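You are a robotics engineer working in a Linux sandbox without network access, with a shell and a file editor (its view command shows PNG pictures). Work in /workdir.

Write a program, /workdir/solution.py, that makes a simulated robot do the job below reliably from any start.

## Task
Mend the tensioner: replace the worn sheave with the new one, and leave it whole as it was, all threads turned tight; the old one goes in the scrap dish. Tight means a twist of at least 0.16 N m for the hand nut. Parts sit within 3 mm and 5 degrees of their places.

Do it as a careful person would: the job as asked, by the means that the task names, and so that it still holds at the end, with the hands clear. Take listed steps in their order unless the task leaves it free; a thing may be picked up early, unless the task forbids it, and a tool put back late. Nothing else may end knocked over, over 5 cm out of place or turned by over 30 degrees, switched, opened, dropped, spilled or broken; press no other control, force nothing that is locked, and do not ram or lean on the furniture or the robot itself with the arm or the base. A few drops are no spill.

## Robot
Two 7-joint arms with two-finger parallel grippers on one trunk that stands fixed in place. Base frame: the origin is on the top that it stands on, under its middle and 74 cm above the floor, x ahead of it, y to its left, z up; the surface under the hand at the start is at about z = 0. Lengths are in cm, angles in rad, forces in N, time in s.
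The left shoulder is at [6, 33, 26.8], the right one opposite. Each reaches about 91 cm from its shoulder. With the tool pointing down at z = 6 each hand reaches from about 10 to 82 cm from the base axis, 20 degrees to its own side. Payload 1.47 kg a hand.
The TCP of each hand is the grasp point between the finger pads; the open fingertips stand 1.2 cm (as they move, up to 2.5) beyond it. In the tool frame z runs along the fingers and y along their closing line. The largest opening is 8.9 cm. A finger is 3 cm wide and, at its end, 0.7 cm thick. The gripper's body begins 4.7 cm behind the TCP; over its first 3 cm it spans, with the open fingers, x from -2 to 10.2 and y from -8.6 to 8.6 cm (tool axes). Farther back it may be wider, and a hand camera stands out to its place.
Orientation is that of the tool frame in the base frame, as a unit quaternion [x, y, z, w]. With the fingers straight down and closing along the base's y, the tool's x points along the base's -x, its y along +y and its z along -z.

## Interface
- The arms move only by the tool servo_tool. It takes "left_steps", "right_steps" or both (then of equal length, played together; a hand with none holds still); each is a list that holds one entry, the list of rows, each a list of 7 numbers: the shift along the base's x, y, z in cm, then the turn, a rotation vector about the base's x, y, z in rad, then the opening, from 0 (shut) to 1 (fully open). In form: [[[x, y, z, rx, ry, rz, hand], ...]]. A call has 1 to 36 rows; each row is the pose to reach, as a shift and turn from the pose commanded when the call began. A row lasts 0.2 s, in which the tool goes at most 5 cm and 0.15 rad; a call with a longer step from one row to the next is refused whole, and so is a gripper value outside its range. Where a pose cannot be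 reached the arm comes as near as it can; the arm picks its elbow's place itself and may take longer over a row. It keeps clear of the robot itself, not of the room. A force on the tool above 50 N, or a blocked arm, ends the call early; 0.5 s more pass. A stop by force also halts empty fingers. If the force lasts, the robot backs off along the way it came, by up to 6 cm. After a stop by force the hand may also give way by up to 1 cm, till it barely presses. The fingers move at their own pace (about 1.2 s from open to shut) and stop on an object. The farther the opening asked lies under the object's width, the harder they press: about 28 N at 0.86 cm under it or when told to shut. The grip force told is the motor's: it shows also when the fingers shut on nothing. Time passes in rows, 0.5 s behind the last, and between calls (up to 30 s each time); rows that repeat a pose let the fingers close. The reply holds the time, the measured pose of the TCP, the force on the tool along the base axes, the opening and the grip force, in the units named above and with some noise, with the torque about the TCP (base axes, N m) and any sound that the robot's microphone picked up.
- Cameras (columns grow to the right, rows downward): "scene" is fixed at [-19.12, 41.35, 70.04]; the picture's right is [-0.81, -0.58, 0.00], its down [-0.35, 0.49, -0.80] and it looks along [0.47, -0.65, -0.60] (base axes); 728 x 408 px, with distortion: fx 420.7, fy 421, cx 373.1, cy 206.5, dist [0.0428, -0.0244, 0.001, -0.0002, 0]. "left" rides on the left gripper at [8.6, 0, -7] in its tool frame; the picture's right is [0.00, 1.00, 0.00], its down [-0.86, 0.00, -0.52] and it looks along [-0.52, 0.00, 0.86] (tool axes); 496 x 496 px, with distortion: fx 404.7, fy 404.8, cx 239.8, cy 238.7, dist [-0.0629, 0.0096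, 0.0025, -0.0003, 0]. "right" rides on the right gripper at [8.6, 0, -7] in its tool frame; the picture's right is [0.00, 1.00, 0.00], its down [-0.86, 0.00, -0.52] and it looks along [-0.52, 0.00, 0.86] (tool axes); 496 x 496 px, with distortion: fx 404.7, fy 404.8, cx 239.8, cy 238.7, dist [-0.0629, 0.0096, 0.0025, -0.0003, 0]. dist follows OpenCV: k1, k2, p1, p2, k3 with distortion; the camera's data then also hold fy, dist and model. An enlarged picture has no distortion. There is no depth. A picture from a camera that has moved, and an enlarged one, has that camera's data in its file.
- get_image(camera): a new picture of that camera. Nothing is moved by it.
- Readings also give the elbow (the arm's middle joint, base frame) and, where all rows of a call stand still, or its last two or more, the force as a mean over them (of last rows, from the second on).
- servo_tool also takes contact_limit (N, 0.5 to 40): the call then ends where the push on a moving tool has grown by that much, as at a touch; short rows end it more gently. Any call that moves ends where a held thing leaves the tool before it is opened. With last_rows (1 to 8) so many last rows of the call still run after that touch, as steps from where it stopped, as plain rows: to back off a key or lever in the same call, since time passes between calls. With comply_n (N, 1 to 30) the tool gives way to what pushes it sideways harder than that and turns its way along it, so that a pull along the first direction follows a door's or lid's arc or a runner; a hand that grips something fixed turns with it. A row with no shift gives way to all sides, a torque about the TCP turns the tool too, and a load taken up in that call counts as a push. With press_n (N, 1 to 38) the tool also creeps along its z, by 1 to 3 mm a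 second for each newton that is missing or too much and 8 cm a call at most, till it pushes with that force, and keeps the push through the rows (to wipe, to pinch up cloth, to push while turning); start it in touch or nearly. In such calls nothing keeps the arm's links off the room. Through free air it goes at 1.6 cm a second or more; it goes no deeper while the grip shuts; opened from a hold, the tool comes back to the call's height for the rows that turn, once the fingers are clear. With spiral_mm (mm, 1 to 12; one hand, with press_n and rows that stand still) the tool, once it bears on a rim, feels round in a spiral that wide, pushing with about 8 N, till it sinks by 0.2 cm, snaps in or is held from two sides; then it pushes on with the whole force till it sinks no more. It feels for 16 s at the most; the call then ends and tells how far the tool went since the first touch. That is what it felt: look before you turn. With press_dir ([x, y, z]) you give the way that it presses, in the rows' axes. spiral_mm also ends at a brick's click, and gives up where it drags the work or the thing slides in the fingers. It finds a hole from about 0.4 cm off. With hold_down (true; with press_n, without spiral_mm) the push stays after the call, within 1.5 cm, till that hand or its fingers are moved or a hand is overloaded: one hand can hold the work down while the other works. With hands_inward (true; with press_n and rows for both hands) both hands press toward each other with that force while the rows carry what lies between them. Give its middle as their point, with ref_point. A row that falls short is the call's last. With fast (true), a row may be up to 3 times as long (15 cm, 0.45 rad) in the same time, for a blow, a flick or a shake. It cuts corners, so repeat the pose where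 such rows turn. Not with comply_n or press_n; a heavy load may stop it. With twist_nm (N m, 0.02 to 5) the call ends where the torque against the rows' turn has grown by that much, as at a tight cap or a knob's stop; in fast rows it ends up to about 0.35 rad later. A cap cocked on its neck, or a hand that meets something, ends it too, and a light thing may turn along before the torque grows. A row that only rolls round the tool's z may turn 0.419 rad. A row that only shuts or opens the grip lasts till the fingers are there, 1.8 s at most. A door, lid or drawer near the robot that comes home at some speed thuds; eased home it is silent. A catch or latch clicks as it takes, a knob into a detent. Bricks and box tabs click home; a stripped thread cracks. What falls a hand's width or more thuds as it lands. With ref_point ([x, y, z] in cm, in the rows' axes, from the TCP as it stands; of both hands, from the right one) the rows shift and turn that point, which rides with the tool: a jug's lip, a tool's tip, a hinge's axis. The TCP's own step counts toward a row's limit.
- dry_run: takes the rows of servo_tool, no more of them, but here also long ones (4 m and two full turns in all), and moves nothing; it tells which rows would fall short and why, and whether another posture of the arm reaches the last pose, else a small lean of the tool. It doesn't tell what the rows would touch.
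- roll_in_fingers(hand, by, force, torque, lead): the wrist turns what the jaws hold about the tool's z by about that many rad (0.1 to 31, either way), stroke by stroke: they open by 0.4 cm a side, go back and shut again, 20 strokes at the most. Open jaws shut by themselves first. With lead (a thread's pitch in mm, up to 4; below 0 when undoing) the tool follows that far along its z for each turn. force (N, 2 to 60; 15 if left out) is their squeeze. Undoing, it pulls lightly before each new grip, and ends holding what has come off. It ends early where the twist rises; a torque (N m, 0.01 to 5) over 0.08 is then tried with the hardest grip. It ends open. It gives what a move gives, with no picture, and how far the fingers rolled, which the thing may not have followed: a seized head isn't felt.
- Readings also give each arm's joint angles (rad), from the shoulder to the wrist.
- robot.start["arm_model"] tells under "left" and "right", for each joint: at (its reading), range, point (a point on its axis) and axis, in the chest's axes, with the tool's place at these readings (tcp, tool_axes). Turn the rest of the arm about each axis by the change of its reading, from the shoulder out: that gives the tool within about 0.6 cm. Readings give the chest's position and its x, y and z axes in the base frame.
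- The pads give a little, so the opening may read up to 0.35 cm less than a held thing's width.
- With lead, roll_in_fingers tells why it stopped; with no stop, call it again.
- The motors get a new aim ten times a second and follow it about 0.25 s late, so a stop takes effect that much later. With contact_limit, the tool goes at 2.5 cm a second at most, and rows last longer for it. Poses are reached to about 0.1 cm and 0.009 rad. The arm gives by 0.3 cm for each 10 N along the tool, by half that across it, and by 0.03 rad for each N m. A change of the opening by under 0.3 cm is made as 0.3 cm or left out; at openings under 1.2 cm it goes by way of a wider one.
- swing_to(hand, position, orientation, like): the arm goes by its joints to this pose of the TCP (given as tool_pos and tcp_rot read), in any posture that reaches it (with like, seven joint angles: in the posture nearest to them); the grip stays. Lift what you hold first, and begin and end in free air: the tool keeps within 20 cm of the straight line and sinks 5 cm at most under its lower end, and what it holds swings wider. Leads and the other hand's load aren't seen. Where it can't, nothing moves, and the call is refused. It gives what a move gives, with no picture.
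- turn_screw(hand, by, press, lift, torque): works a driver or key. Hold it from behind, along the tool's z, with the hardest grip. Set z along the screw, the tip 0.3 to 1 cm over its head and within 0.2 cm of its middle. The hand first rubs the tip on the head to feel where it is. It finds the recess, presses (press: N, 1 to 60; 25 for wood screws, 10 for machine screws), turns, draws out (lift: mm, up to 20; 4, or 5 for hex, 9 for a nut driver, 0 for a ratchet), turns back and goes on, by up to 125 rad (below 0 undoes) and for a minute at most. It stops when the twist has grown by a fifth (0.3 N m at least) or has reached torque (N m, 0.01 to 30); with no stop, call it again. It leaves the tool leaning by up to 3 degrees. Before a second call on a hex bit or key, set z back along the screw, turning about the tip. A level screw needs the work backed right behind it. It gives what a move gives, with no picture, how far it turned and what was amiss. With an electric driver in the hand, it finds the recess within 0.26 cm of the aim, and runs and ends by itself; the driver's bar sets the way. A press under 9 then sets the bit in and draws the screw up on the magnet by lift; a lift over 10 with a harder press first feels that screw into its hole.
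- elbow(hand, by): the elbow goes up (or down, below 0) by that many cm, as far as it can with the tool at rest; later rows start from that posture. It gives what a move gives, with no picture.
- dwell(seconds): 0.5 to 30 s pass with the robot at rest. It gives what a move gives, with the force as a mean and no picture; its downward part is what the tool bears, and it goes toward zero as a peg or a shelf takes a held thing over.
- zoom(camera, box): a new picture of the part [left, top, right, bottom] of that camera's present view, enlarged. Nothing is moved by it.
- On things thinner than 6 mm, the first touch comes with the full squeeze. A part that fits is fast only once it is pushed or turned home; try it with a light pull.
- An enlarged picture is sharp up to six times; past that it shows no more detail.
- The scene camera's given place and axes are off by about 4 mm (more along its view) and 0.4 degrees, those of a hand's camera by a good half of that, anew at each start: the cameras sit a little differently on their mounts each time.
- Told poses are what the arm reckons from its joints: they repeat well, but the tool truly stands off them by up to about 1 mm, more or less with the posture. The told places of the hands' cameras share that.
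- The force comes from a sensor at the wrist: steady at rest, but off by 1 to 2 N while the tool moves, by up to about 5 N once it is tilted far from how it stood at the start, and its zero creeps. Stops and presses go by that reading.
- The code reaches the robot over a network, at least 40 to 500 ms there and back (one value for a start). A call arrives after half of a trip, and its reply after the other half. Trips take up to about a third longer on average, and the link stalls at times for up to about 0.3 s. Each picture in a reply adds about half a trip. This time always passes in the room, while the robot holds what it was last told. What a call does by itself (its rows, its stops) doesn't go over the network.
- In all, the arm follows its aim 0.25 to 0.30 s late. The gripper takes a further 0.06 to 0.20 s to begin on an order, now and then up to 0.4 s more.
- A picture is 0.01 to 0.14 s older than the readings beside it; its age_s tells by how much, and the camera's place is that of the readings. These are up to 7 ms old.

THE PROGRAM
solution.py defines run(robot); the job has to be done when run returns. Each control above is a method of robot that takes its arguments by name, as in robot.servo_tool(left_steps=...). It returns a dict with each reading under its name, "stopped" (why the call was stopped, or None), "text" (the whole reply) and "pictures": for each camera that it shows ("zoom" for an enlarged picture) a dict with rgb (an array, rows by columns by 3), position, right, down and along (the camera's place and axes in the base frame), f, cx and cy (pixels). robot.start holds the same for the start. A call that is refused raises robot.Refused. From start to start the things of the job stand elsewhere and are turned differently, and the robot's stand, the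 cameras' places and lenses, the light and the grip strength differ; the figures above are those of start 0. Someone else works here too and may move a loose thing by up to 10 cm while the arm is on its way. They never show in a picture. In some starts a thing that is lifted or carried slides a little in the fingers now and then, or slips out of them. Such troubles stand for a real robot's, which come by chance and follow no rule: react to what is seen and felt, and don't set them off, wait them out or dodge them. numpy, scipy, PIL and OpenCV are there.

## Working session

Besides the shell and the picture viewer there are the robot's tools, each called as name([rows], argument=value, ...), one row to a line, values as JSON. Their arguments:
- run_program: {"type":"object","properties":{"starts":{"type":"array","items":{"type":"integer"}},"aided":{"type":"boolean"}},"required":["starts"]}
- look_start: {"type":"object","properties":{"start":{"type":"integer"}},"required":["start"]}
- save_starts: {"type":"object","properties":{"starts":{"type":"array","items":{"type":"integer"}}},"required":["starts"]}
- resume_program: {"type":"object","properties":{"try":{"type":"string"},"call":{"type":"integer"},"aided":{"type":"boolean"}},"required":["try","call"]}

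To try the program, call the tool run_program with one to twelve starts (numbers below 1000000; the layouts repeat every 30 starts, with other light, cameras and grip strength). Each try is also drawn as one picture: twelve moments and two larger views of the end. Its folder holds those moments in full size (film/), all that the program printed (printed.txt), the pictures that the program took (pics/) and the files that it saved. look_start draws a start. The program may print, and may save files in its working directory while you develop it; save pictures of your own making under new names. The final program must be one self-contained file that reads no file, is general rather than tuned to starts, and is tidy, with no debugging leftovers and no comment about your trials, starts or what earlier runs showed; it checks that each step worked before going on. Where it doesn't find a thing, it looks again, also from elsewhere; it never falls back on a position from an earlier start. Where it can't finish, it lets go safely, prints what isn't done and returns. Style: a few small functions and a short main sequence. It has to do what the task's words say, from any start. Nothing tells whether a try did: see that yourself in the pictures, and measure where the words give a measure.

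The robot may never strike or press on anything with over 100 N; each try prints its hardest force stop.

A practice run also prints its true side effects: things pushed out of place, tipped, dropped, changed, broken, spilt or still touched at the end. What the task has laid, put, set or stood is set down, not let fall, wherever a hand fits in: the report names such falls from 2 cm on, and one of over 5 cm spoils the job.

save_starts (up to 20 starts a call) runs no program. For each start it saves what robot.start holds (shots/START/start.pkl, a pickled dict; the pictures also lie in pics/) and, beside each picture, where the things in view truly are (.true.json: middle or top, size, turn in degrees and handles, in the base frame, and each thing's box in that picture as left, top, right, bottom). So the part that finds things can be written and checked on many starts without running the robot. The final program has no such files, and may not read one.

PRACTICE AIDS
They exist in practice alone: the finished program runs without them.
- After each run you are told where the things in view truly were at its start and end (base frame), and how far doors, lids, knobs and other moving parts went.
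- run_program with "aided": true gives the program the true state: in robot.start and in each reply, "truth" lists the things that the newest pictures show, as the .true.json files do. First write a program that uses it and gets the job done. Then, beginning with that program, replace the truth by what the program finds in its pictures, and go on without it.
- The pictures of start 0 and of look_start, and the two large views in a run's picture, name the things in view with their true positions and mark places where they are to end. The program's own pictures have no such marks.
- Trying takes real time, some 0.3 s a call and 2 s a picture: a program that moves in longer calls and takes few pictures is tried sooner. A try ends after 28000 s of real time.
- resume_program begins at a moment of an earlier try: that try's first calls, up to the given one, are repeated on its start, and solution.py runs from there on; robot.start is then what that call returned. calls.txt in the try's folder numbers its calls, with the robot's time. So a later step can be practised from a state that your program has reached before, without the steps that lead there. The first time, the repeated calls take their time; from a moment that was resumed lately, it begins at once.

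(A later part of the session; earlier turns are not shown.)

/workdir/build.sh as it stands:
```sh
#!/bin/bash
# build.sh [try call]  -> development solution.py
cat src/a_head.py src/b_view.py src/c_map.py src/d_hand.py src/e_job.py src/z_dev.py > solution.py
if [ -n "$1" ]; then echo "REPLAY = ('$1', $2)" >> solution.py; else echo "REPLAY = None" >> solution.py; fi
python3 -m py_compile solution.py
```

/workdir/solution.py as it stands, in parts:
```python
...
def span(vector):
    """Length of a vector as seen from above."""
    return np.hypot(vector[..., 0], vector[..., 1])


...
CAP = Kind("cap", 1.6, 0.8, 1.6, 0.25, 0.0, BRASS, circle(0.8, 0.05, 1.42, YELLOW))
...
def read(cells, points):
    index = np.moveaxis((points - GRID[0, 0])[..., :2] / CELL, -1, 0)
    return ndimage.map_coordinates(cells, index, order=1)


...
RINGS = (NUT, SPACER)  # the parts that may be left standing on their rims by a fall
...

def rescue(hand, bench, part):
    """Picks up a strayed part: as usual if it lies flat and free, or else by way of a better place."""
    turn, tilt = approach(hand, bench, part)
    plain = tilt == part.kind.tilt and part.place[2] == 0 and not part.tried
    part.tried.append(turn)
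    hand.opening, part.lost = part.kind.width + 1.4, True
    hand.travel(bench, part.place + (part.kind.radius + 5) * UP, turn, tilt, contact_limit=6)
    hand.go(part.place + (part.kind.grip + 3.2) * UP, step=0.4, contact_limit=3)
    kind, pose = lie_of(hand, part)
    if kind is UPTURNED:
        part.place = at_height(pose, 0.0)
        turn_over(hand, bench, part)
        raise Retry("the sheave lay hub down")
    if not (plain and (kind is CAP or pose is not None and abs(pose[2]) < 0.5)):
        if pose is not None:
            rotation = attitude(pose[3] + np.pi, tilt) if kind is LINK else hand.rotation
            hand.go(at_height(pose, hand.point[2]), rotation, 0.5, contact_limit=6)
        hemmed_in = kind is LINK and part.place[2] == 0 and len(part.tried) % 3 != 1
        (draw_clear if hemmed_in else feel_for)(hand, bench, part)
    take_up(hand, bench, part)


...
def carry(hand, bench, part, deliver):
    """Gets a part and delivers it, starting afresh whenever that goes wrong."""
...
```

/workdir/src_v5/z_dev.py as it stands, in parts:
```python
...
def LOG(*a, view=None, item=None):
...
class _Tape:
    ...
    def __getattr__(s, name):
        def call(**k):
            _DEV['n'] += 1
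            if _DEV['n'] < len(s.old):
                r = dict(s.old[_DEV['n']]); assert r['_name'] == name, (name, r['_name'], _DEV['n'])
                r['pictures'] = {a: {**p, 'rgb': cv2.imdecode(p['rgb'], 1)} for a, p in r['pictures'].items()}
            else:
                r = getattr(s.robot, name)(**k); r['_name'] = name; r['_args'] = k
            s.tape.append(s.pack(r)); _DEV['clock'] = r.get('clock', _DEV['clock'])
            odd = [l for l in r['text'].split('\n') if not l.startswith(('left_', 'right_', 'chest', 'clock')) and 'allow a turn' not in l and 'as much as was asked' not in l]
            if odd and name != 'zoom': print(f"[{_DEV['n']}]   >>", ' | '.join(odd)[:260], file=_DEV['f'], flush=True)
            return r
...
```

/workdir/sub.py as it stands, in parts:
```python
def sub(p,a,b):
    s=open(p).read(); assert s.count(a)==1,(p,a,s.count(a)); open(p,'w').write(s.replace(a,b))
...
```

```bash
cd /workdir; sed -n '/INJECT cap/,$p' runs/049_start13/log.txt | grep -v -E "find .* (9.4|8.5) |suits" | cut -c1-230
```

```text
[461 701s 2209r] INJECT cap by sheave gap 0.1 [37.06 11.06  0.  ]
   TRUTH new sheave [36.0, 19.6, 0.9] tilt 0 yaw 6.0
   TRUTH line sheave [42.0, 9.0, 0.9] tilt 0 yaw -37.0
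   TRUTH thread cap [37.5, 13.0, 0.8] tilt 90 yaw 73.0
[466 706s 2221r] RETRY the cap slipped out of the fingers [37.1  11.08  2.25]
[505 752s 2334r] find cap 14.5 None 0.0
[505 752s 2334r] find cap 13.6 None 0.0
[505 752s 2334r] find cap 12.7 None 0.0
[505 752s 2334r] find cap 11.8 None 0.0
[505 752s 2334r] find cap 10.9 None 0.0
[505 752s 2335r] find cap 0.0 [37.5 13.   0. ] 0.82
[505 752s 2335r] approach [-1.83 -0.8  -0.45 -0.19 -0.4   0.   -1.61  0.6   0.62 -1.47 -0.6   0.9 ]
[505 752s 2335r] travel left [37.5 13.   5.8] -0.4 0.0 [43 36 24 24] [ 0.55 -0.22  0.06  1.63  0.02  1.74 -0.01]
[510 766s 2370r] measure cap [37.55 12.79  0.15  0.  ] 0.52 off [ 0.05 -0.21  0.15]
[510 766s 2370r] measure cap [37.56 12.8   0.15  0.  ] 0.58 off [ 0.06 -0.2  -0.85]
[512 768s 2374r] tip over [37.53 12.94  0.  ] [-0.97  0.26  0.  ] 0.3
[512 768s 2374r] travel left [38.21 12.75  3.2 ] 0.3 0.0 [24 24 22 22 22 22 22] [ 0.59  0.01 -0.03  2.59  0.    0.54 -0.4 ]
[516 777s 2394r] grasp [-0.04 -0.    0.66] [ 0.  -0.2 -0.1] stopped in row 11 (left hand): the force on the tool changed by as muc
[516 777s 2394r] shut 3.25 [-0.04 -0.    0.66] [ 0.  -0.2 -0.1]
[518 780s 2399r] RETRY the fingers missed the cap [38.13 12.7   3.91]
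[519 781s 2400r] travel left [37.5 12.  42.5] 0.0 0.0 [22 22 33 42] [ 0.49 -0.02  0.07  2.56  0.    0.59  0.3 ]
[556 823s 2462r] find cap 14.5 None 0.0
[556 823s 2462r] find cap 13.6 None 0.0
[556 823s 2463r] find cap 12.7 None 0.0
[556 823s 2463r] find cap 11.8 None 0.0
[556 823s 2463r] find cap 10.9 None 0.0
[556 823s 2464r] find cap 0.0 [37.5 13.   0. ] 0.82
[556 823s 2464r] approach [-1.86  1.   -0.45 -0.99  0.2   0.   -1.61  0.6   0.62 -1.5   0.6   0.9 ]
[561 843s 2491r] measure cap [37.63 12.86  0.23  0.  ] 0.79 off [ 0.13 -0.14  0.23]
[561 843s 2491r] measure cap [37.63 12.86  0.23  0.  ] 0.79 off [ 0.13 -0.14 -0.77]
[563 847s 2497r] felt [37.64 12.86  0.93] [ 0.1 -0.1  0.3]
[564 848s 2499r] grasp [-0.03  0.01  0.01] [ 0.1 -0.5 -0.1] None
[565 850s 2502r] shut 0.0 [ 0.15 -0.11  0.45] [-2.  -0.1  8.5]
[567 853s 2506r] RETRY the fingers missed the cap [37.59 12.84  4.07]
[604 896s 2575r] find cap 14.5 None 0.0
[604 896s 2575r] find cap 13.6 None 0.0
[604 896s 2575r] find cap 12.7 None 0.0
[604 896s 2575r] find cap 11.8 None 0.0
[604 896s 2575r] find cap 10.9 None 0.0
[604 896s 2576r] find cap 0.0 [37.5 13.   0. ] 0.77
[604 896s 2576r] approach [-1.86  1.   -0.45 -1.39  0.8   0.   -1.61  0.8   0.62 -1.5   0.8   0.9 ]
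[604 896s 2576r] travel left [37.5 13.   5.8] 0.8 0.0 [43 37 32 27 25 22 24 24] [ 0.48 -0.25  0.08  1.66  0.02  1.74 -0.02]
[610 912s 2606r] measure cap [37.71 13.18  0.13  0.  ] 0.6 off [0.21 0.18 0.13]
[610 912s 2606r] measure cap [37.71 13.18  0.13  0.  ] 0.58 off [ 0.21  0.18 -0.87]
[612 916s 2616r] felt [37.74 13.13  0.94] [-2.2 -0.2  4.3]
[613 917s 2618r] grasp [ 0.01 -0.01 -0.02] [ 0.2 -0.4 -0.2] None
[614 919s 2622r] shut 0.0 [ 0.15 -0.12  0.46] [-0.9 -0.2  8.3]
[616 922s 2626r] RETRY the fingers missed the cap [37.8  13.12  4.07]
[617 923s 2628r] travel left [37.5 12.  42.5] 0.0 0.0 [24 24 22 24 26 32 37 42] [ 0.37 -0.04  0.19  2.58  0.01  0.59  0.78]
[655 965s 2703r] find cap 14.5 None 0.0
[655 965s 2703r] find cap 13.6 None 0.0
[655 965s 2703r] find cap 12.7 None 0.0
[655 965s 2703r] find cap 11.8 None 0.0
[655 965s 2703r] find cap 10.9 None 0.0
[655 965s 2704r] find cap 0.0 [37.5 12.5  0. ] 0.77
[655 965s 2704r] approach [-2.1   1.4  -0.45 -1.95  1.4   0.   -1.97  1.4   0.62 -2.46 -1.    0.9 ]
[655 965s 2704r] travel left [37.5 12.5  5.8] 1.4 0.0 [43 39 36 33 30 27 26 29 26 26 26 26 26] [ 0.49 -0.26  0.08  1.66  0.02  1.73 -0.01]
[663 983s 2741r] measure cap [37.55 12.68  0.07  0.  ] 0.54 off [0.05 0.18 0.07]
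[663 983s 2741r] measure cap [37.55 12.68  0.07  0.  ] 0.54 off [ 0.05  0.18 -0.93]
[665 988s 2751r] felt [37.53 12.67  0.91] [ 0.2 -0.3 -0.1]
[666 988s 2752r] grasp [-0.02 -0.01 -0.05] [ 0.1 -0.1 -0.1] None
[667 991s 2758r] shut 0.0 [ 0.23 -0.17  0.48] [ 0.1 -0.5  8.8]
[669 994s 2763r] RETRY the fingers missed the cap [37.52 12.67  4.06]
[670 995s 2764r] travel left [37.5 12.  42.5] 0.0 0.0 [26 26 26 26 26 28 25 27 30 33 36 39 42] [ 0.25 -0.04  0.32  2.58  0.03  0.59  1.38]
[710 1041s 2862r] find cap 14.5 None 0.0
[710 1041s 2862r] find cap 13.6 None 0.0
[710 1041s 2862r] find cap 12.7 None 0.0
[710 1041s 2862r] find cap 11.8 None 0.0
[710 1041s 2862r] find cap 10.9 None 0.0
[710 1041s 2863r] find cap 0.0 [38.  12.5  0. ] 0.75
[710 1041s 2863r] approach [-2.46  2.   -0.45 -2.31  2.    0.   -2.33  2.    0.62 -2.46 -1.    0.9 ]
[710 1041s 2863r] travel left [38.  12.5  5.8] 2.0 0.0 [42 40 38 36 34 32 30 27 28 29 28 28 28 28 28 28 28 28] [ 0.42 -0.26  0.13  1.66  0.03  1.74 -0.03]
[719 1062s 2905r] measure cap [37.77 12.33 -0.1   0.  ] 0.56 off [-0.23 -0.17 -0.1 ]
[719 1062s 2905r] measure cap [37.8  12.36 -0.03  0.  ] 0.6 off [-0.2  -0.14 -1.03]
[721 1066s 2915r] felt [37.8  12.35  0.93] [ 0.2 -0.1 -0.1]
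[722 1067s 2917r] grasp [-0.02  0.   -0.01] [0. 0. 0.] None
[723 1070s 2922r] shut 0.0 [ 0.16 -0.15  0.46] [ 0.7 -0.4  9.8]
[725 1072s 2928r] RETRY the fingers missed the cap [37.75 12.37  4.05]
[726 1074s 2930r] travel left [37.5 12.  42.5] 0.0 0.0 [28 28 28 28 28 28 26 28 29 28 27 29 31 34 36 38 40 42] [ 0.16 -0.02  0.42  2.56  0.01  0.6   2.  ]
[767 1120s 3016r] find cap 14.5 None 0.0
[767 1120s 3017r] find cap 13.6 None 0.0
[767 1120s 3017r] find cap 12.7 None 0.0
[767 1120s 3017r] find cap 11.8 None 0.0
[767 1120s 3017r] find cap 10.9 None 0.0
[767 1120s 3017r] find cap 0.0 [38.  12.5  0. ] 0.83
[767 1120s 3018r] approach [-1.98  1.2  -0.45 -0.26 -0.2   0.   -1.61  0.6   0.62 -1.5   0.6   0.9 ]
[772 1140s 3047r] measure cap [37.91 12.3   0.29  0.  ] 0.38 off [-0.09 -0.2   0.29]
[772 1140s 3047r] measure cap [37.91 12.3   0.3   0.  ] 0.38 off [-0.09 -0.2  -0.7 ]
[773 1143s 3059r] felt [38.04 12.55  0.92] [ 0.   0.3 -0.1]
[774 1144s 3061r] grasp [-0.08 -0.03 -0.03] [ 0.   0.2 -0.2] None
[775 1145s 3064r] shut 1.95 [-0.06 -0.01 -0.02] [ 0.   0.1 -0.1]
[776]   >> stops so far: 1, the hardest at 50 N | stopped in row 2 (left hand): the force on the tool passed its limit at 50 N (the readings are from after the stop); the commanded pose is now the measured one
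[776 1146s 3067r] RETRY the cap slipped out of the fingers [38.23 12.57  1.58]
[777]   >> stops so far: 1, the hardest at 50 N
[778]   >> stops so far: 1, the hardest at 50 N
[779]   >> stops so far: 1, the hardest at 50 N
[780]   >> stops so far: 1, the hardest at 50 N
[781]   >> stops so far: 1, the hardest at 50 N
[782]   >> stops so far: 1, the hardest at 50 N
[783]   >> stops so far: 1, the hardest at 50 N
[784]   >> stops so far: 1, the hardest at 50 N
[785]   >> stops so far: 1, the hardest at 50 N
[786]   >> stops so far: 1, the hardest at 50 N
[787]   >> stops so far: 1, the hardest at 50 N
[789]   >> stops so far: 1, the hardest at 50 N
[790]   >> stops so far: 1, the hardest at 50 N
[792]   >> stops so far: 1, the hardest at 50 N
[793]   >> stops so far: 1, the hardest at 50 N
[795]   >> stops so far: 1, the hardest at 50 N
[796]   >> stops so far: 1, the hardest at 50 N
[798]   >> stops so far: 1, the hardest at 50 N
[799]   >> stops so far: 1, the hardest at 50 N
[801]   >> stops so far: 1, the hardest at 50 N
[802]   >> stops so far: 1, the hardest at 50 N
[804]   >> stops so far: 1, the hardest at 50 N
[805]   >> stops so far: 1, the hardest at 50 N
[807]   >> stops so far: 1, the hardest at 50 N
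[808]   >> stops so far: 1, the hardest at 50 N
[810]   >> stops so far: 1, the hardest at 50 N
[811]   >> stops so far: 1, the hardest at 50 N
[812]   >> stops so far: 1, the hardest at 50 N
[813]   >> stops so far: 1, the hardest at 50 N
[814]   >> stops so far: 1, the hardest at 50 N
[815]   >> stops so far: 1, the hardest at 50 N
[815 1192s 3141r] find cap 14.5 None 0.0
[815 1192s 3141r] find cap 13.6 None 0.0
[815 1192s 3142r] find cap 12.7 None 0.0
[815 1192s 3142r] find cap 11.8 None 0.0
[815 1192s 3142r] find cap 10.9 None 0.0
[815 1192s 3142r] find cap 0.0 [37.5 12.5  0. ] 0.79
[815 1192s 3142r] approach [-1.93  1.   -0.45 -0.06 -0.2   0.   -1.61  0.6   0.62 -1.46  0.6   0.9 ]
[816]   >> stops so far: 1, the hardest at 50 N
[817]   >> stops so far: 1, the hardest at 50 N
[818]   >> stops so far: 1, the hardest at 50 N
[819]   >> stops so far: 1, the hardest at 50 N
[820 1212s 3170r] measure cap [37.11 13.29 -1.    0.  ] 0.52 off [-0.39  0.79 -1.  ]
[820 1212s 3170r] measure cap [37.14 13.23 -0.88  0.  ] 0.48 off [-0.36  0.73 -1.88]
[821]   >> stops so far: 1, the hardest at 50 N
[822 1214s 3173r] tip over [37.72 12.63  0.  ] [-0.26 -0.97  0.  ] 1.88
[822 1214s 3173r] travel left [37.9 13.3  3.2] 1.88 0.0 [22 22 22 22 22 22 22 24 26 26 26 26 26 28 28 28 28 28] [ 0.4   0.02  0.18  2.58  0.    0.55 -0.2 ]
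[823]   >> stops so far: 1, the hardest at 50 N
[824]   >> stops so far: 1, the hardest at 50 N
[825]   >> stops so far: 1, the hardest at 50 N
[826]   >> stops so far: 1, the hardest at 50 N
[827]   >> stops so far: 1, the hardest at 50 N
[828]   >> stops so far: 1, the hardest at 50 N
[829]   >> stops so far: 1, the hardest at 50 N
[829 1227s 3192r] grasp [ 0.02 -0.02  0.67] [ 0.4  0.2 -0.4] stopped in row 11 (left hand): the force on the tool changed by as muc
[829 1227s 3192r] shut 3.33 [ 0.02 -0.02  0.67] [ 0.4  0.2 -0.4]
[830]   >> stops so far: 1, the hardest at 50 N
[831]   >> stops so far: 1, the hardest at 50 N
[831 1229s 3197r] RETRY the fingers missed the cap [37.9  13.28  3.9 ]
[832]   >> stops so far: 1, the hardest at 50 N
[832 1230s 3199r] travel left [37.5 12.  42.5] 0.0 0.0 [28 28 28 28 28 26 27 29 28 29 28 31 33 35 38 40 42] [ 0.08 -0.03  0.48  2.58  0.02  0.59  1.86]
[833]   >> stops so far: 1, the hardest at 50 N
[834]   >> stops so far: 1, the hardest at 50 N
[835]   >> stops so far: 1, the hardest at 50 N
[836]   >> stops so far: 1, the hardest at 50 N
[837]   >> stops so far: 1, the hardest at 50 N
[838]   >> stops so far: 1, the hardest at 50 N
[839]   >> stops so far: 1, the hardest at 50 N
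[840]   >> stops so far: 1, the hardest at 50 N
[841]   >> stops so far: 1, the hardest at 50 N
[842]   >> stops so far: 1, the hardest at 50 N
[843]   >> stops so far: 1, the hardest at 50 N
[844]   >> stops so far: 1, the hardest at 50 N
[845]   >> stops so far: 1, the hardest at 50 N
[847]   >> stops so far: 1, the hardest at 50 N
[848]   >> stops so far: 1, the hardest at 50 N
[850]   >> stops so far: 1, the hardest at 50 N
[851]   >> stops so far: 1, the hardest at 50 N
[853]   >> stops so far: 1, the hardest at 50 N
[854]   >> stops so far: 1, the hardest at 50 N
[856]   >> stops so far: 1, the hardest at 50 N
[857]   >> stops so far: 1, the hardest at 50 N
[859]   >> stops so far: 1, the hardest at 50 N
[860]   >> stops so far: 1, the hardest at 50 N
[862]   >> stops so far: 1, the hardest at 50 N
[863]   >> stops so far: 1, the hardest at 50 N
[865]   >> stops so far: 1, the hardest at 50 N
[866]   >> stops so far: 1, the hardest at 50 N
[868]   >> stops so far: 1, the hardest at 50 N
[869]   >> stops so far: 1, the hardest at 50 N
[870]   >> stops so far: 1, the hardest at 50 N
[871]   >> stops so far: 1, the hardest at 50 N
[872]   >> stops so far: 1, the hardest at 50 N
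[873]   >> stops so far: 1, the hardest at 50 N
[873 1277s 3285r] find cap 14.5 None 0.0
[873 1277s 3285r] find cap 13.6 None 0.0
[873 1277s 3285r] find cap 12.7 None 0.0
[873 1277s 3286r] find cap 11.8 None 0.0
[873 1277s 3286r] find cap 10.9 None 0.0
[873 1277s 3286r] find cap 0.0 [37.5 12.5  0. ] 0.85
[873 1277s 3286r] approach [-1.93  1.   -0.45 -0.74  0.4   0.   -1.61  0.6   0.62 -1.46  0.6   0.9 ]
[873 1277s 3286r] travel left [37.5 12.5  5.8] 0.4 0.0 [43 33 27 22 22] [ 0.33 -0.25  0.2   1.65  0.05  1.74 -0.05]
[874]   >> stops so far: 1, the hardest at 50 N
[875]   >> stops so far: 1, the hardest at 50 N
[876]   >> stops so far: 1, the hardest at 50 N
[877 1289s 3304r] measure cap [37.25 12.74 -0.34  0.  ] 0.48 off [-0.25  0.24 -0.34]
[877 1289s 3304r] measure cap [37.3  12.73 -0.21  0.  ] 0.5 off [-0.2   0.23 -1.21]
[878]   >> stops so far: 1, the hardest at 50 N
[878 1293s 3309r] felt [37.52 12.48  0.93] [-0.3  0.4  0.1]
[879]   >> stops so far: 1, the hardest at 50 N
[879 1294s 3311r] grasp [ 0.01  0.01 -0.05] [ 0.1  0.1 -0.5] None
[880]   >> stops so far: 1, the hardest at 50 N
[880 1295s 3313r] shut 1.6 [-0.   -0.    0.06] [-0.7  0.4  1.9]
[881]   >> stops so far: 1, the hardest at 50 N
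[881 1297s 3318r] spot cap [33.  6.  0.] 0.7 1.75 1.75
[881 1297s 3318r] travel left [33.    6.    3.61] 0.7 0.0 [4 4 4 4 4 4] [ 0.32  0.03  0.25  2.58 -0.01  0.53  0.41]
[882]   >> stops so far: 1, the hardest at 50 N
[883]   >> stops so far: 1, the hardest at 50 N
[884]   >> stops so far: 1, the hardest at 50 N
[884 1304s 3333r] laid [-0.01  0.02  0.84] [-0.4  0.3  0. ] 1.6 stopped in row 19 (left hand): the force on the tool changed by as muc
[885]   >> stops so far: 1, the hardest at 50 N
[886]   >> stops so far: 1, the hardest at 50 N
[887]   >> stops so far: 1, the hardest at 50 N
[888 1308s 3345r] tip over [33.09  5.99  0.  ] [-0. -1.  0.] -0.79
[888 1308s 3345r] travel left [33.09  5.29  3.2 ] -0.79 0.0 [22 22 22 22 22 20 18 18 18 18 18 18 18] [ 0.43  0.04  0.36  2.56 -0.03  0.56  0.63]
[889]   >> stops so far: 1, the hardest at 50 N
[890]   >> stops so far: 1, the hardest at 50 N
[891]   >> stops so far: 1, the hardest at 50 N
[892]   >> stops so far: 1, the hardest at 50 N
[893]   >> stops so far: 1, the hardest at 50 N
[894]   >> stops so far: 1, the hardest at 50 N
[894 1319s 3363r] grasp [ 0.04 -0.08  0.1 ] [ 0.   0.  -0.1] None
[895]   >> stops so far: 1, the hardest at 50 N
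[895 1320s 3366r] shut 1.6 [ 0.04 -0.08  0.1 ] [0.1 0.2 0.2]
[895 1320s 3366r] spot cap [24.  3.  0.] -1.4 -0.43 -0.13
[895 1320s 3366r] travel left [24.    3.    3.65] -1.4 1.15 [7 7 5 5 5 4 4 4 4 4 4] [ 0.6   0.14  0.19  2.55 -0.07  0.45 -0.73]
[896]   >> stops so far: 1, the hardest at 50 N
[897]   >> stops so far: 1, the hardest at 50 N
[898]   >> stops so far: 1, the hardest at 50 N
[899]   >> stops so far: 1, the hardest at 50 N
[899 1332s 3397r] laid [ 0.01 -0.04 -0.11] [0.1 0.4 0.4] 1.6 stopped in row 25 (left hand): the force on the tool changed by as muc
[900]   >> stops so far: 1, the hardest at 50 N
[901]   >> stops so far: 1, the hardest at 50 N
[901 1335s 3401r] travel left [24.01  2.96  3.45] 0.8 0.0 [23 23 22 22 22 18 18 22 26 26 26 26 18 18 18 18 18 18 18] [ 0.25  0.41  0.16  2.39  0.97  1.28 -2.78]
[902]   >> stops so far: 1, the hardest at 50 N
[903]   >> stops so far: 1, the hardest at 50 N
[904]   >> stops so far: 1, the hardest at 50 N
[905]   >> stops so far: 1, the hardest at 50 N
[906]   >> stops so far: 1, the hardest at 50 N
[907]   >> stops so far: 1, the hardest at 50 N
[908]   >> stops so far: 1, the hardest at 50 N
[909]   >> stops so far: 1, the hardest at 50 N
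[910 1351s 3439r] measure cap [24.47  3.41  0.    0.  ] 1.0 off [0.46 0.45 0.  ]
[911]   >> stops so far: 1, the hardest at 50 N
[912 1352s 3443r] measure cap [24.49  3.42  0.07  0.  ] 1.0 off [0.03 0.01 0.07]
[913]   >> stops so far: 1, the hardest at 50 N
[913 1356s 3453r] grasp [ 0.01  0.01 -0.05] [0.3 0.1 0. ] None
[914]   >> stops so far: 1, the hardest at 50 N
[914 1357s 3457r] shut 1.6 [ 0.01  0.01 -0.05] [ 0.4  0.  -0.1]
[914 1357s 3458r] spot cap [33.  6.  0.] 0.7 1.75 1.75
[914 1357s 3458r] travel left [33.   6.   3.5] 0.7 0.0 [4 4 4 4 4 4] [ 0.74  0.05  0.26  2.68 -0.05  0.41  0.83]
[915]   >> stops so far: 1, the hardest at 50 N
[916]   >> stops so far: 1, the hardest at 50 N
[917]   >> stops so far: 1, the hardest at 50 N
[917 1366s 3495r] laid [ 0.   -0.04 -0.01] [0.  0.1 0.1] 1.6 stopped in row 25 (left hand): the force on the tool changed by as muc
[918]   >> stops so far: 1, the hardest at 50 N
[919]   >> stops so far: 1, the hardest at 50 N
[919 1368s 3503r] DONE cap sheave 0.1 in 687.4
[919 1368s 3503r] travel left [32.71 44.29 42.5 ] 0.0 0.0 [22 22 22 22 22 22 22 22 22 22 22 22 22 22 24 25 26 28 29 31 32 34 35 37 38 40 41 42] [ 0.62  0.04  0.17  2.57 -0.01  0.53  0.7 ]
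[920]   >> stops so far: 1, the hardest at 50 N
[921]   >> stops so far: 1, the hardest at 50 N
[922]   >> stops so far: 1, the hardest at 50 N
[923]   >> stops so far: 1, the hardest at 50 N
[924]   >> stops so far: 1, the hardest at 50 N
```

```bash
cd /workdir && sed -n '/DONE link sheave/,$p' runs/049_start6/log.txt | grep -v -E "suits" | cut -c1-230
```

```text
[612 999s 2867r] DONE link sheave 0.1 in 205.3
[612 999s 2867r] travel right [ 27.05 -63.04   3.35] -2.0 0.62 [26 26 22 18 18 18 20 26 29 29 29 29] [-0.14  0.28 -0.02  2.24  0.01  0.62  2.03]
[616 1009s 2892r] measure spacer [ 26.94 -63.1   -0.23   0.  ] 0.81 off [-0.1  -0.06 -0.23]
[617 1012s 2897r] grasp [-0.07  0.    0.03] [-0.1  0.7  0. ] None
[618 1014s 2900r] shut 2.15 [-0.08  0.02  0.03] [-0.1  0.7 -0.1]
[618 1014s 2900r] travel right [ 50.41 -38.99   3.48] 1.0 0.62 [ 3  3  3 17 24 27 29 29 30 30 30 30 29 29 27 18 17 15 18 18 18 18 17 14 11  8  5  3  3  3  3  3] [-0.41  0.35 -0.3   2.29 -0.45  0.98  2.59]
[625]   >> stopped in row 4 (right hand): the held thing left the tool; the commanded pose is now the measured one
[625 1028s 2943r] RETRY the spacer slipped out of the fingers [ 50.41 -38.95   3.5 ]
[628 1032s 2950r] travel right [ 51.  -39.   42.5] 0.0 0.0 [18 18 23 25 30 29 34 38 42] [-0.55  0.06  0.23  2.46  1.05  0.65 -2.06]
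[667 1078s 3032r] find spacer 9.4 None 0.0
[667 1078s 3033r] find spacer 8.5 None 0.0
[667 1078s 3033r] find spacer 0.0 [27.5  7.5  0. ] 0.15
[667 1078s 3033r] travel right [ 42.  -57.   42.5] 0.0 0.0 [42 42 42 42 42 42 42 42 42 42 42] [-0.38  0.    0.25  1.39 -0.    1.75  0.  ]
[704 1122s 3112r] find spacer 9.4 None 0.0
[704 1122s 3112r] find spacer 8.5 None 0.0
[704 1122s 3112r] find spacer 0.0 [28.   7.5  0. ] 0.2
[704 1122s 3112r] approach [-1.48  0.8  -0.45  0.19 -2.2   0.   -0.76 -1.4   0.62 -3.66 -0.4   0.9 ]
[704 1122s 3112r] travel right [28.   7.5  6.1] -2.2 0.0 [43 42 41 40 39 38 37 36 35 34 33 32 31 31 30 31 31 30 31 31 30 31 31 30 29 29 29 29 29 29 29 29 29 29 29 29 29 28] [-0.47 -0.08 -0.11  1.48 -0.01  1.74  0.01]
[716 1148s 3150r] measure spacer [28.92  4.99  1.    0.  ] 0.31 off [ 0.92 -2.51  1.  ]
[716 1148s 3150r] measure spacer [29.65 11.74 -2.46  0.  ] 0.28 off [ 1.65  4.24 -3.46]
[717 1153s 3157r] felt [28.03  7.51 -0.03] [-0.3  0.1  0.5]
[718 1154s 3158r] grasp [-0.03 -0.02 -0.06] [-0.4  0.4  0.2] None
[719 1156s 3161r] shut 1.57 [-0.04 -0.03 -0.07] [-0.3  0.5  0.3]
[721 1158s 3165r] RETRY the fingers missed the spacer [28.01  7.52  3.13]
[722 1160s 3167r] travel right [31.5 15.  42.5] 0.0 0.0 [29 29 29 29 29 29 29 30 32 32 31 32 31 32 34 36 38 40 42] [ 0.7   0.24  0.37  2.27 -0.14  0.65  2.31]
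[764 1210s 3248r] find spacer 9.4 None 0.0
[764 1210s 3248r] find spacer 8.5 None 0.0
[764 1210s 3249r] find spacer 0.0 [ 52.5 -42.5   0. ] 0.23
[764 1210s 3249r] approach [-2.15 -0.8  -0.45  1.38 -0.8   0.   -2.58 -0.6   0.62 -6.94 -0.8   0.9 ]
[764 1210s 3249r] travel right [ 52.5 -42.5   6.1] -0.8 0.0 [43 41 40 39 38 36 35 34 32 31 31 30 30 31 31 31 31 32 30 29 29 29 29 29 29 29 29 29 29 26] [ 1.02  0.42  0.11  0.83 -0.04  1.89  0.02]
[776 1237s 3298r] measure spacer [ 51.67 -40.76   0.58   0.  ] 0.88 off [-0.83  1.74  0.58]
[776 1237s 3298r] measure spacer [ 51.67 -40.76   0.57   0.  ] 0.88 off [-0.83  1.74 -0.43]
[778 1242s 3306r] felt [ 51.72 -40.7    0.77] [-0.3  0.4  0.3]
[779 1243s 3307r] grasp [-0.03 -0.02 -0.07] [-0.3  0.5  0.1] None
[780 1245s 3310r] shut 2.2 [-0.04  0.    0.03] [-0.3  0.5  0.3]
[781 1247s 3314r] spot spacer [ 42.  -61.5   0. ] -2.03 1.11 1.11
[781 1247s 3314r] travel right [ 42.   -61.5    3.48] -2.03 0.62 [3 3 3 3 3 3 3 3 3 3 3 3 3 3 3] [ 0.31  0.3  -0.48  2.26  0.24  0.62  0.66]
[786]   >> stopped in row 6 (right hand): the held thing left the tool; the commanded pose is now the measured one
[786 1254s 3329r] RETRY the spacer slipped out of the fingers [ 42.02 -61.52   3.52]
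[789 1258s 3335r] travel right [ 42.  -61.5  42.5] 0.0 0.0 [29 29 29 29 29 29 30 31 31 32 31 32 32 34 36 38 40 42] [-0.02  0.47 -0.47  1.9  -0.3   1.23  2.37]
[831 1308s 3422r] find spacer 9.4 None 0.0
[831 1308s 3422r] find spacer 8.5 None 0.0
[831 1308s 3423r] find spacer 0.0 [ 41. -63.   0.] 0.55
[831 1308s 3423r] approach [ 0.48  1.   -0.45  1.13 -1.8   0.    2.98 -2.    0.62  2.03 -1.6   0.9 ]
[831 1308s 3423r] travel right [ 41.  -63.    6.1] -2.0 0.62 [42 40 38 36 34 32 31 32 31 31 32 29 29 29 29 29 29 29] [-0.46  0.02 -0.21  1.37  0.01  1.75 -0.01]
[840 1328s 3477r] measure spacer [ 41.27 -63.    -0.26   0.  ] 0.75 off [ 0.27  0.   -0.26]
[840 1328s 3477r] measure spacer [ 41.27 -63.    -0.26   0.  ] 0.75 off [ 0.27  0.   -1.26]
[842 1329s 3480r] measure spacer [ 41.27 -62.99  -0.28   0.  ] 0.68 off [ 0.27  0.01 -0.28]
[843 1333s 3488r] grasp [-0.03  0.02 -0.05] [-0.1  0.9 -0.2] None
[844 1334s 3492r] shut 2.2 [-0.04 -0.   -0.04] [-0.4  0.9  0.2]
[844 1334s 3493r] spot spacer [ 27. -63.   0.] -2.03 1.0 1.0
[844 1334s 3493r] travel right [ 27.   -63.     3.41] -2.03 0.62 [3 3 3 3 3 3] [-0.35  0.57 -0.15  1.91 -0.45  1.11  2.51]
[847 1343s 3525r] laid [-0.   -0.01  0.01] [-0.1  1.   0. ] 2.2 stopped in row 24 (right hand): the force on the tool changed by as mu
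[849 1345s 3532r] DONE spacer link 0.1 in 346.2
[849 1345s 3532r] travel right [ 10.93 -61.58  42.5 ] 0.0 0.0 [29 29 29 29 29 29 29 30 32 31 32 32 32 33 36 38 40 42] [-0.41  0.28 -0.29  2.27 -0.44  1.07  2.59]
```

```bash
cd /workdir && cat > ed52.py <<'EOF'
from sub import *
sub(E, '''def rescue(hand, bench, part):
    """Picks up a strayed part: as usual if it lies flat and free, or else by way of a better place."""
''', '''def make_room(hand, bench, part):
    """Moves away the parts that lie where the fingers have to go round a small, strayed one."""
    bench.shunned.append(part.place)
    for other in sorted(bench.loose, key=lambda other: span(other.place - part.place)):
        if span(other.place - part.place) < other.kind.radius + 3 and not (other.strayed or other.lost or other.worn):
            LOG("make room", other.kind.name, other.place)
            carry(hand, bench, other, park)


def rescue(hand, bench, part):
    """Picks up a strayed part: as usual if it lies flat and free, or else by way of a better place."""
    if len(part.tried) >= 2 and part.kind in (CAP, *RINGS):
        make_room(hand, bench, part)
''')
s=open('src/z_dev.py').read()
s=s.replace("and 'allow a turn' not in l","and 'allow a turn' not in l and not l.startswith('stops so far')")
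open('src/z_dev.py','w').write(s)
EOF
PYTHONPATH=. python3 ed52.py && cat > x15a.py <<'EOF'
LIMIT = 1050
PICK = lambda bench: 2 if bench.axle[0] > 45 else 0 if bench.axle[0] > 25 and bench.axle[1] > -12 else 1 if bench.axle[1] > -12 else 3
PLANS = [[('cap', 'sheave', 0.1), ('cap', 'link', 0.1), ('nut', 'sheave', 0.1), ('spacer', 'sheave', 0.1), ('cap', 'sheave', 0.0), ('spacer', 'nut', 0.1)],
         [('sheave', 'nut', -3.0), ('link', 'dish', 0.1), ('sheave', 'link', -3.0), ('link', 'nut', -2.5), ('sheave', 'cap', -1.5), ('nut', 'dish', 0.1)],
         [('nut', 'link', -1.0), ('cap', 'nut', 0.1), ('spacer', 'sheave', -2.5), ('nut', 'sheave', -3.2), ('link', 'sheave', -2.0), ('spacer', 'cap', 0.1)],
         [('link', 'cap', -1.4), ('cap', 'sheave', -2.0), ('sheave', 'cap', -1.5), ('spacer', 'link', 0.1), ('nut', 'cap', -0.8), ('link', 'spacer', -1.0)]]
EOF
./build.sh && cat x15.py x15a.py >> solution.py && python3 -m py_compile solution.py; grep -h -m1 -o "calibrate \[[^]]*\]" runs/046_start*/log.txt /dev/null | head -0; for r in runs/046_start*; do echo $r $(grep -m1 -o "calibrate \[[^]]*\]" $r/log.txt); done
```

```text
runs/046_start0 calibrate [ 28.09 -15.08 -0. -0.14]
runs/046_start11 calibrate [23.05 -5.1 0.15 0.13]
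runs/046_start12 calibrate [ 23.08 -25.05 -0.04 -0.02]
runs/046_start14 calibrate [23.13 -5.08 0.18 0.05]
runs/046_start15 calibrate [55.12 2.05 -0.11 0.09]
runs/046_start17 calibrate [ 27.91 -15.1 0.06 -0. ]
runs/046_start18 calibrate [ 23.01 -20.09 -0.23 -0.25]
runs/046_start2 calibrate [ 28.02 -24.96 0.09 0.01]
runs/046_start20 calibrate [23.07 -5.13 0.26 0.34]
runs/046_start6 calibrate [ 22.94 -10.06 -0. -0.15]
runs/046_start8 calibrate [ 23.04 -14.97 0.11 -0.27]
runs/046_start9 calibrate [55.02 2.09 -0.1 0.18]
```

run_program(starts=[13,6,9,0], aided=true)

```text
start 13: the program ran to its end; ended at 1934 s after 1313 calls; force stops 0; side effects: none; picture: runs/050_start13/film.png
truly, at the start (base frame, cm): line sheave middle [28.0, -10.0, 3.1], turned -90.0 degrees; new sheave middle [36.0, 19.6, 0.9], turned 6.0 degrees; line sheave middle [28.0, -10.0, 8.5], turned -90.0 degrees; line sheave middle [28.0, -10.0, 11.2], turned -90.0 degrees; guard link middle [30.8, -10.0, 12.4], turned -90.0 degrees; hand nut middle [28.0, -10.0, 13.7], turned -90.0 degrees; thread cap middle [28.0, -10.0, 15.3], turned -90.0 degrees; worn sheave middle [28.0, -10.0, 5.8], turned -90.0 degrees; scrap dish inside top [29.0, -45.0, 0.4], turned -90.0 degrees; leaflet middle [56.1, -13.4, 13.3], turned -109.0 degrees
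truly, at the end (base frame, cm): line sheave middle [28.0, -10.0, 3.1], turned -90.0 degrees; new sheave middle [36.0, 19.6, 0.9], turned 6.0 degrees; line sheave middle [28.0, -10.0, 8.5], turned -90.0 degrees; brass spacer middle [46.8, 20.0, 0.5], turned 106.0 degrees; line sheave middle [42.0, 9.0, 0.9], turned -38.0 degrees; guard link middle [27.1, 6.0, 0.4], turned -103.0 degrees; hand nut middle [57.0, 34.5, 0.7], turned -145.0 degrees; thread cap middle [56.0, 41.1, 0.8], turned -82.0 degrees; worn sheave middle [28.0, -10.0, 5.8], turned -90.0 degrees; scrap dish inside top [29.0, -45.0, 0.4], turned -90.0 degrees
Trying again: the nut slipped out of the fingers.
Trying again: the fingers missed the nut.
Trying again: the spacer slipped out of the fingers.
Trying again: the cap slipped out of the fingers.
Trying again: the fingers missed the cap.
Trying again: the nut slipped out of the fingers.
Trying again: the spacer slipped out of the fingers.
Trying again: the fingers missed the spacer.
Trying again: the fingers missed the spacer.
Trying again: the fingers missed the spacer.
Trying again: the fingers missed the spacer.
Trying again: the fingers missed the spacer.
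Trying again: the fingers missed the spacer.
Trying again: the fingers missed the spacer.
Trying again: the fingers missed the spacer.
Trying again: the fingers missed the spacer.
Trying again: the fingers missed the spacer.
Trying again: the fingers missed the spacer.
Trying again: the fingers missed the spacer.
Trying again: the fingers missed the spacer.

start 6: the program ran to its end; ended at 1528 s after 1043 calls; force stops 0; side effects: none; picture: runs/050_start6/film.png
truly, at the start (base frame, cm): line sheave middle [23.0, -10.0, 3.1], turned -90.0 degrees; new sheave middle [26.2, 15.3, 0.9], turned -123.0 degrees; line sheave middle [23.0, -10.0, 8.5], turned -90.0 degrees; line sheave middle [23.0, -10.0, 11.2], turned -90.0 degrees; guard link middle [25.8, -10.0, 12.4], turned -90.0 degrees; hand nut middle [23.0, -10.0, 13.7], turned -90.0 degrees; thread cap middle [23.0, -10.0, 15.3], turned -90.0 degrees; worn sheave middle [23.0, -10.0, 5.8], turned -90.0 degrees; scrap dish inside top [24.0, -45.0, 0.4], turned -90.0 degrees; leaflet middle [51.1, -2.4, 13.3], turned -91.0 degrees; scrap dish middle [24.0, -45.0, 1.5], turned -90.0 degrees
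truly, at the end (base frame, cm): line sheave middle [23.0, -10.0, 3.1], turned -90.0 degrees; new sheave middle [26.2, 15.3, 0.9], turned -123.0 degrees; line sheave middle [23.0, -10.0, 8.5], turned -90.0 degrees; line sheave middle [28.3, -63.1, 0.9], turned 156.0 degrees; guard link middle [33.3, -42.0, 0.4], turned -180.0 degrees; hand nut middle [50.0, -48.0, 0.7], turned 12.0 degrees; thread cap middle [27.0, 6.0, 0.8], turned -82.0 degrees; worn sheave middle [23.0, -10.0, 5.8], turned -90.0 degrees; scrap dish inside top [24.0, -45.0, 0.4], turned -90.0 degrees; scrap dish middle [24.0, -45.0, 1.5], turned -90.0 degrees; leaflet middle [51.1, -2.4, 13.3], turned -91.0 degrees
Trying again: the sheave slipped out of the fingers.
Trying again: the link slipped out of the fingers.
Trying again: the fingers missed the link.
Trying again: the fingers missed the link.
Trying again: the fingers missed the link.
Trying again: the fingers missed the link.
Trying again: the fingers missed the link.
Trying again: the fingers missed the link.
Trying again: the fingers missed the link.
Trying again: the fingers missed the link.
Trying again: the fingers missed the link.
Trying again: the fingers missed the link.
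Trying again: the fingers missed the link.
Trying again: the fingers missed the link.
Trying again: the fingers missed the link.

start 9: the program ran to its end; ended at 1194 s after 764 calls; force stops 0; side effects: none; picture: runs/050_start9/film.png
truly, at the start (base frame, cm): line sheave middle [55.0, 2.0, 3.1], turned -180.0 degrees; new sheave middle [76.8, -6.9, 0.9], turned 23.0 degrees; line sheave middle [55.0, 2.0, 8.5], turned -180.0 degrees; line sheave middle [55.0, 2.0, 11.2], turned -180.0 degrees; guard link middle [55.0, -0.8, 12.4], turned -180.0 degrees; hand nut middle [55.0, 2.0, 13.7], turned -180.0 degrees; thread cap middle [55.0, 2.0, 15.3], turned -180.0 degrees; worn sheave middle [55.0, 2.0, 5.8], turned -180.0 degrees; scrap dish inside top [20.0, 1.0, 0.4], turned -180.0 degrees; scrap dish middle [20.0, 1.0, 1.5], turned -180.0 degrees
truly, at the end (base frame, cm): line sheave middle [55.0, 2.0, 3.1], turned -180.0 degrees; new sheave middle [76.8, -6.9, 0.9], turned 23.0 degrees; line sheave middle [55.0, 2.0, 8.5], turned -180.0 degrees; brass spacer middle [43.6, 10.5, 0.5], turned 22.0 degrees; line sheave middle [55.6, 15.0, 0.9], turned 169.0 degrees; guard link middle [37.5, -4.4, 0.4], turned -172.0 degrees; hand nut middle [66.0, 20.9, 0.7], turned 45.0 degrees; thread cap middle [66.0, 13.6, 0.8], turned 155.0 degrees; worn sheave middle [55.0, 2.0, 5.8], turned -180.0 degrees; scrap dish inside top [20.0, 1.0, 0.4], turned -180.0 degrees
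Trying again: the nut slipped out of the fingers.
Trying again: the nut isn't where it was.
Trying again: the cap slipped out of the fingers.
Trying again: the spacer slipped out of the fingers.
Trying again: the nut slipped out of the fingers.
Trying again: the link slipped out of the fingers.
Trying again: the fingers missed the link.

start 0: the program ran to its end; ended at 717 s after 440 calls; force stops 0; side effects: none; picture: runs/050_start0/film.png
truly, at the start (base frame, cm): line sheave middle [28.0, -15.0, 3.1], turned -90.0 degrees; new sheave middle [13.4, 5.4, 0.9], turned 66.0 degrees; line sheave middle [28.0, -15.0, 8.5], turned -90.0 degrees; line sheave middle [28.0, -15.0, 11.2], turned -90.0 degrees; guard link middle [30.8, -15.0, 12.4], turned -90.0 degrees; hand nut middle [28.0, -15.0, 13.7], turned -90.0 degrees; thread cap middle [28.0, -15.0, 15.3], turned -90.0 degrees; worn sheave middle [28.0, -15.0, 5.8], turned -90.0 degrees; scrap dish inside top [29.0, -50.0, 0.4], turned -90.0 degrees; scrap dish middle [29.0, -50.0, 1.5], turned -90.0 degrees; leaflet middle [51.3, -17.0, 13.3], turned -90.0 degrees
truly, at the end (base frame, cm): line sheave middle [28.0, -15.0, 3.1], turned -90.0 degrees; new sheave middle [13.4, 5.4, 0.9], turned 66.0 degrees; line sheave middle [28.0, -15.0, 8.5], turned -90.0 degrees; brass spacer middle [43.4, 29.9, 0.5], turned 17.0 degrees; line sheave middle [31.5, 4.5, 0.9], turned -27.0 degrees; guard link middle [24.6, 1.2, 1.9], turned -151.0 degrees; hand nut middle [53.9, 21.0, 0.7], turned 142.0 degrees; thread cap middle [25.3, 0.2, 0.8], turned -84.0 degrees; worn sheave middle [28.0, -15.0, 5.8], turned -90.0 degrees; scrap dish inside top [29.0, -50.0, 0.4], turned -90.0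 degrees
Trying again: the link slipped out of the fingers.
Trying again: the fingers missed the link.
```

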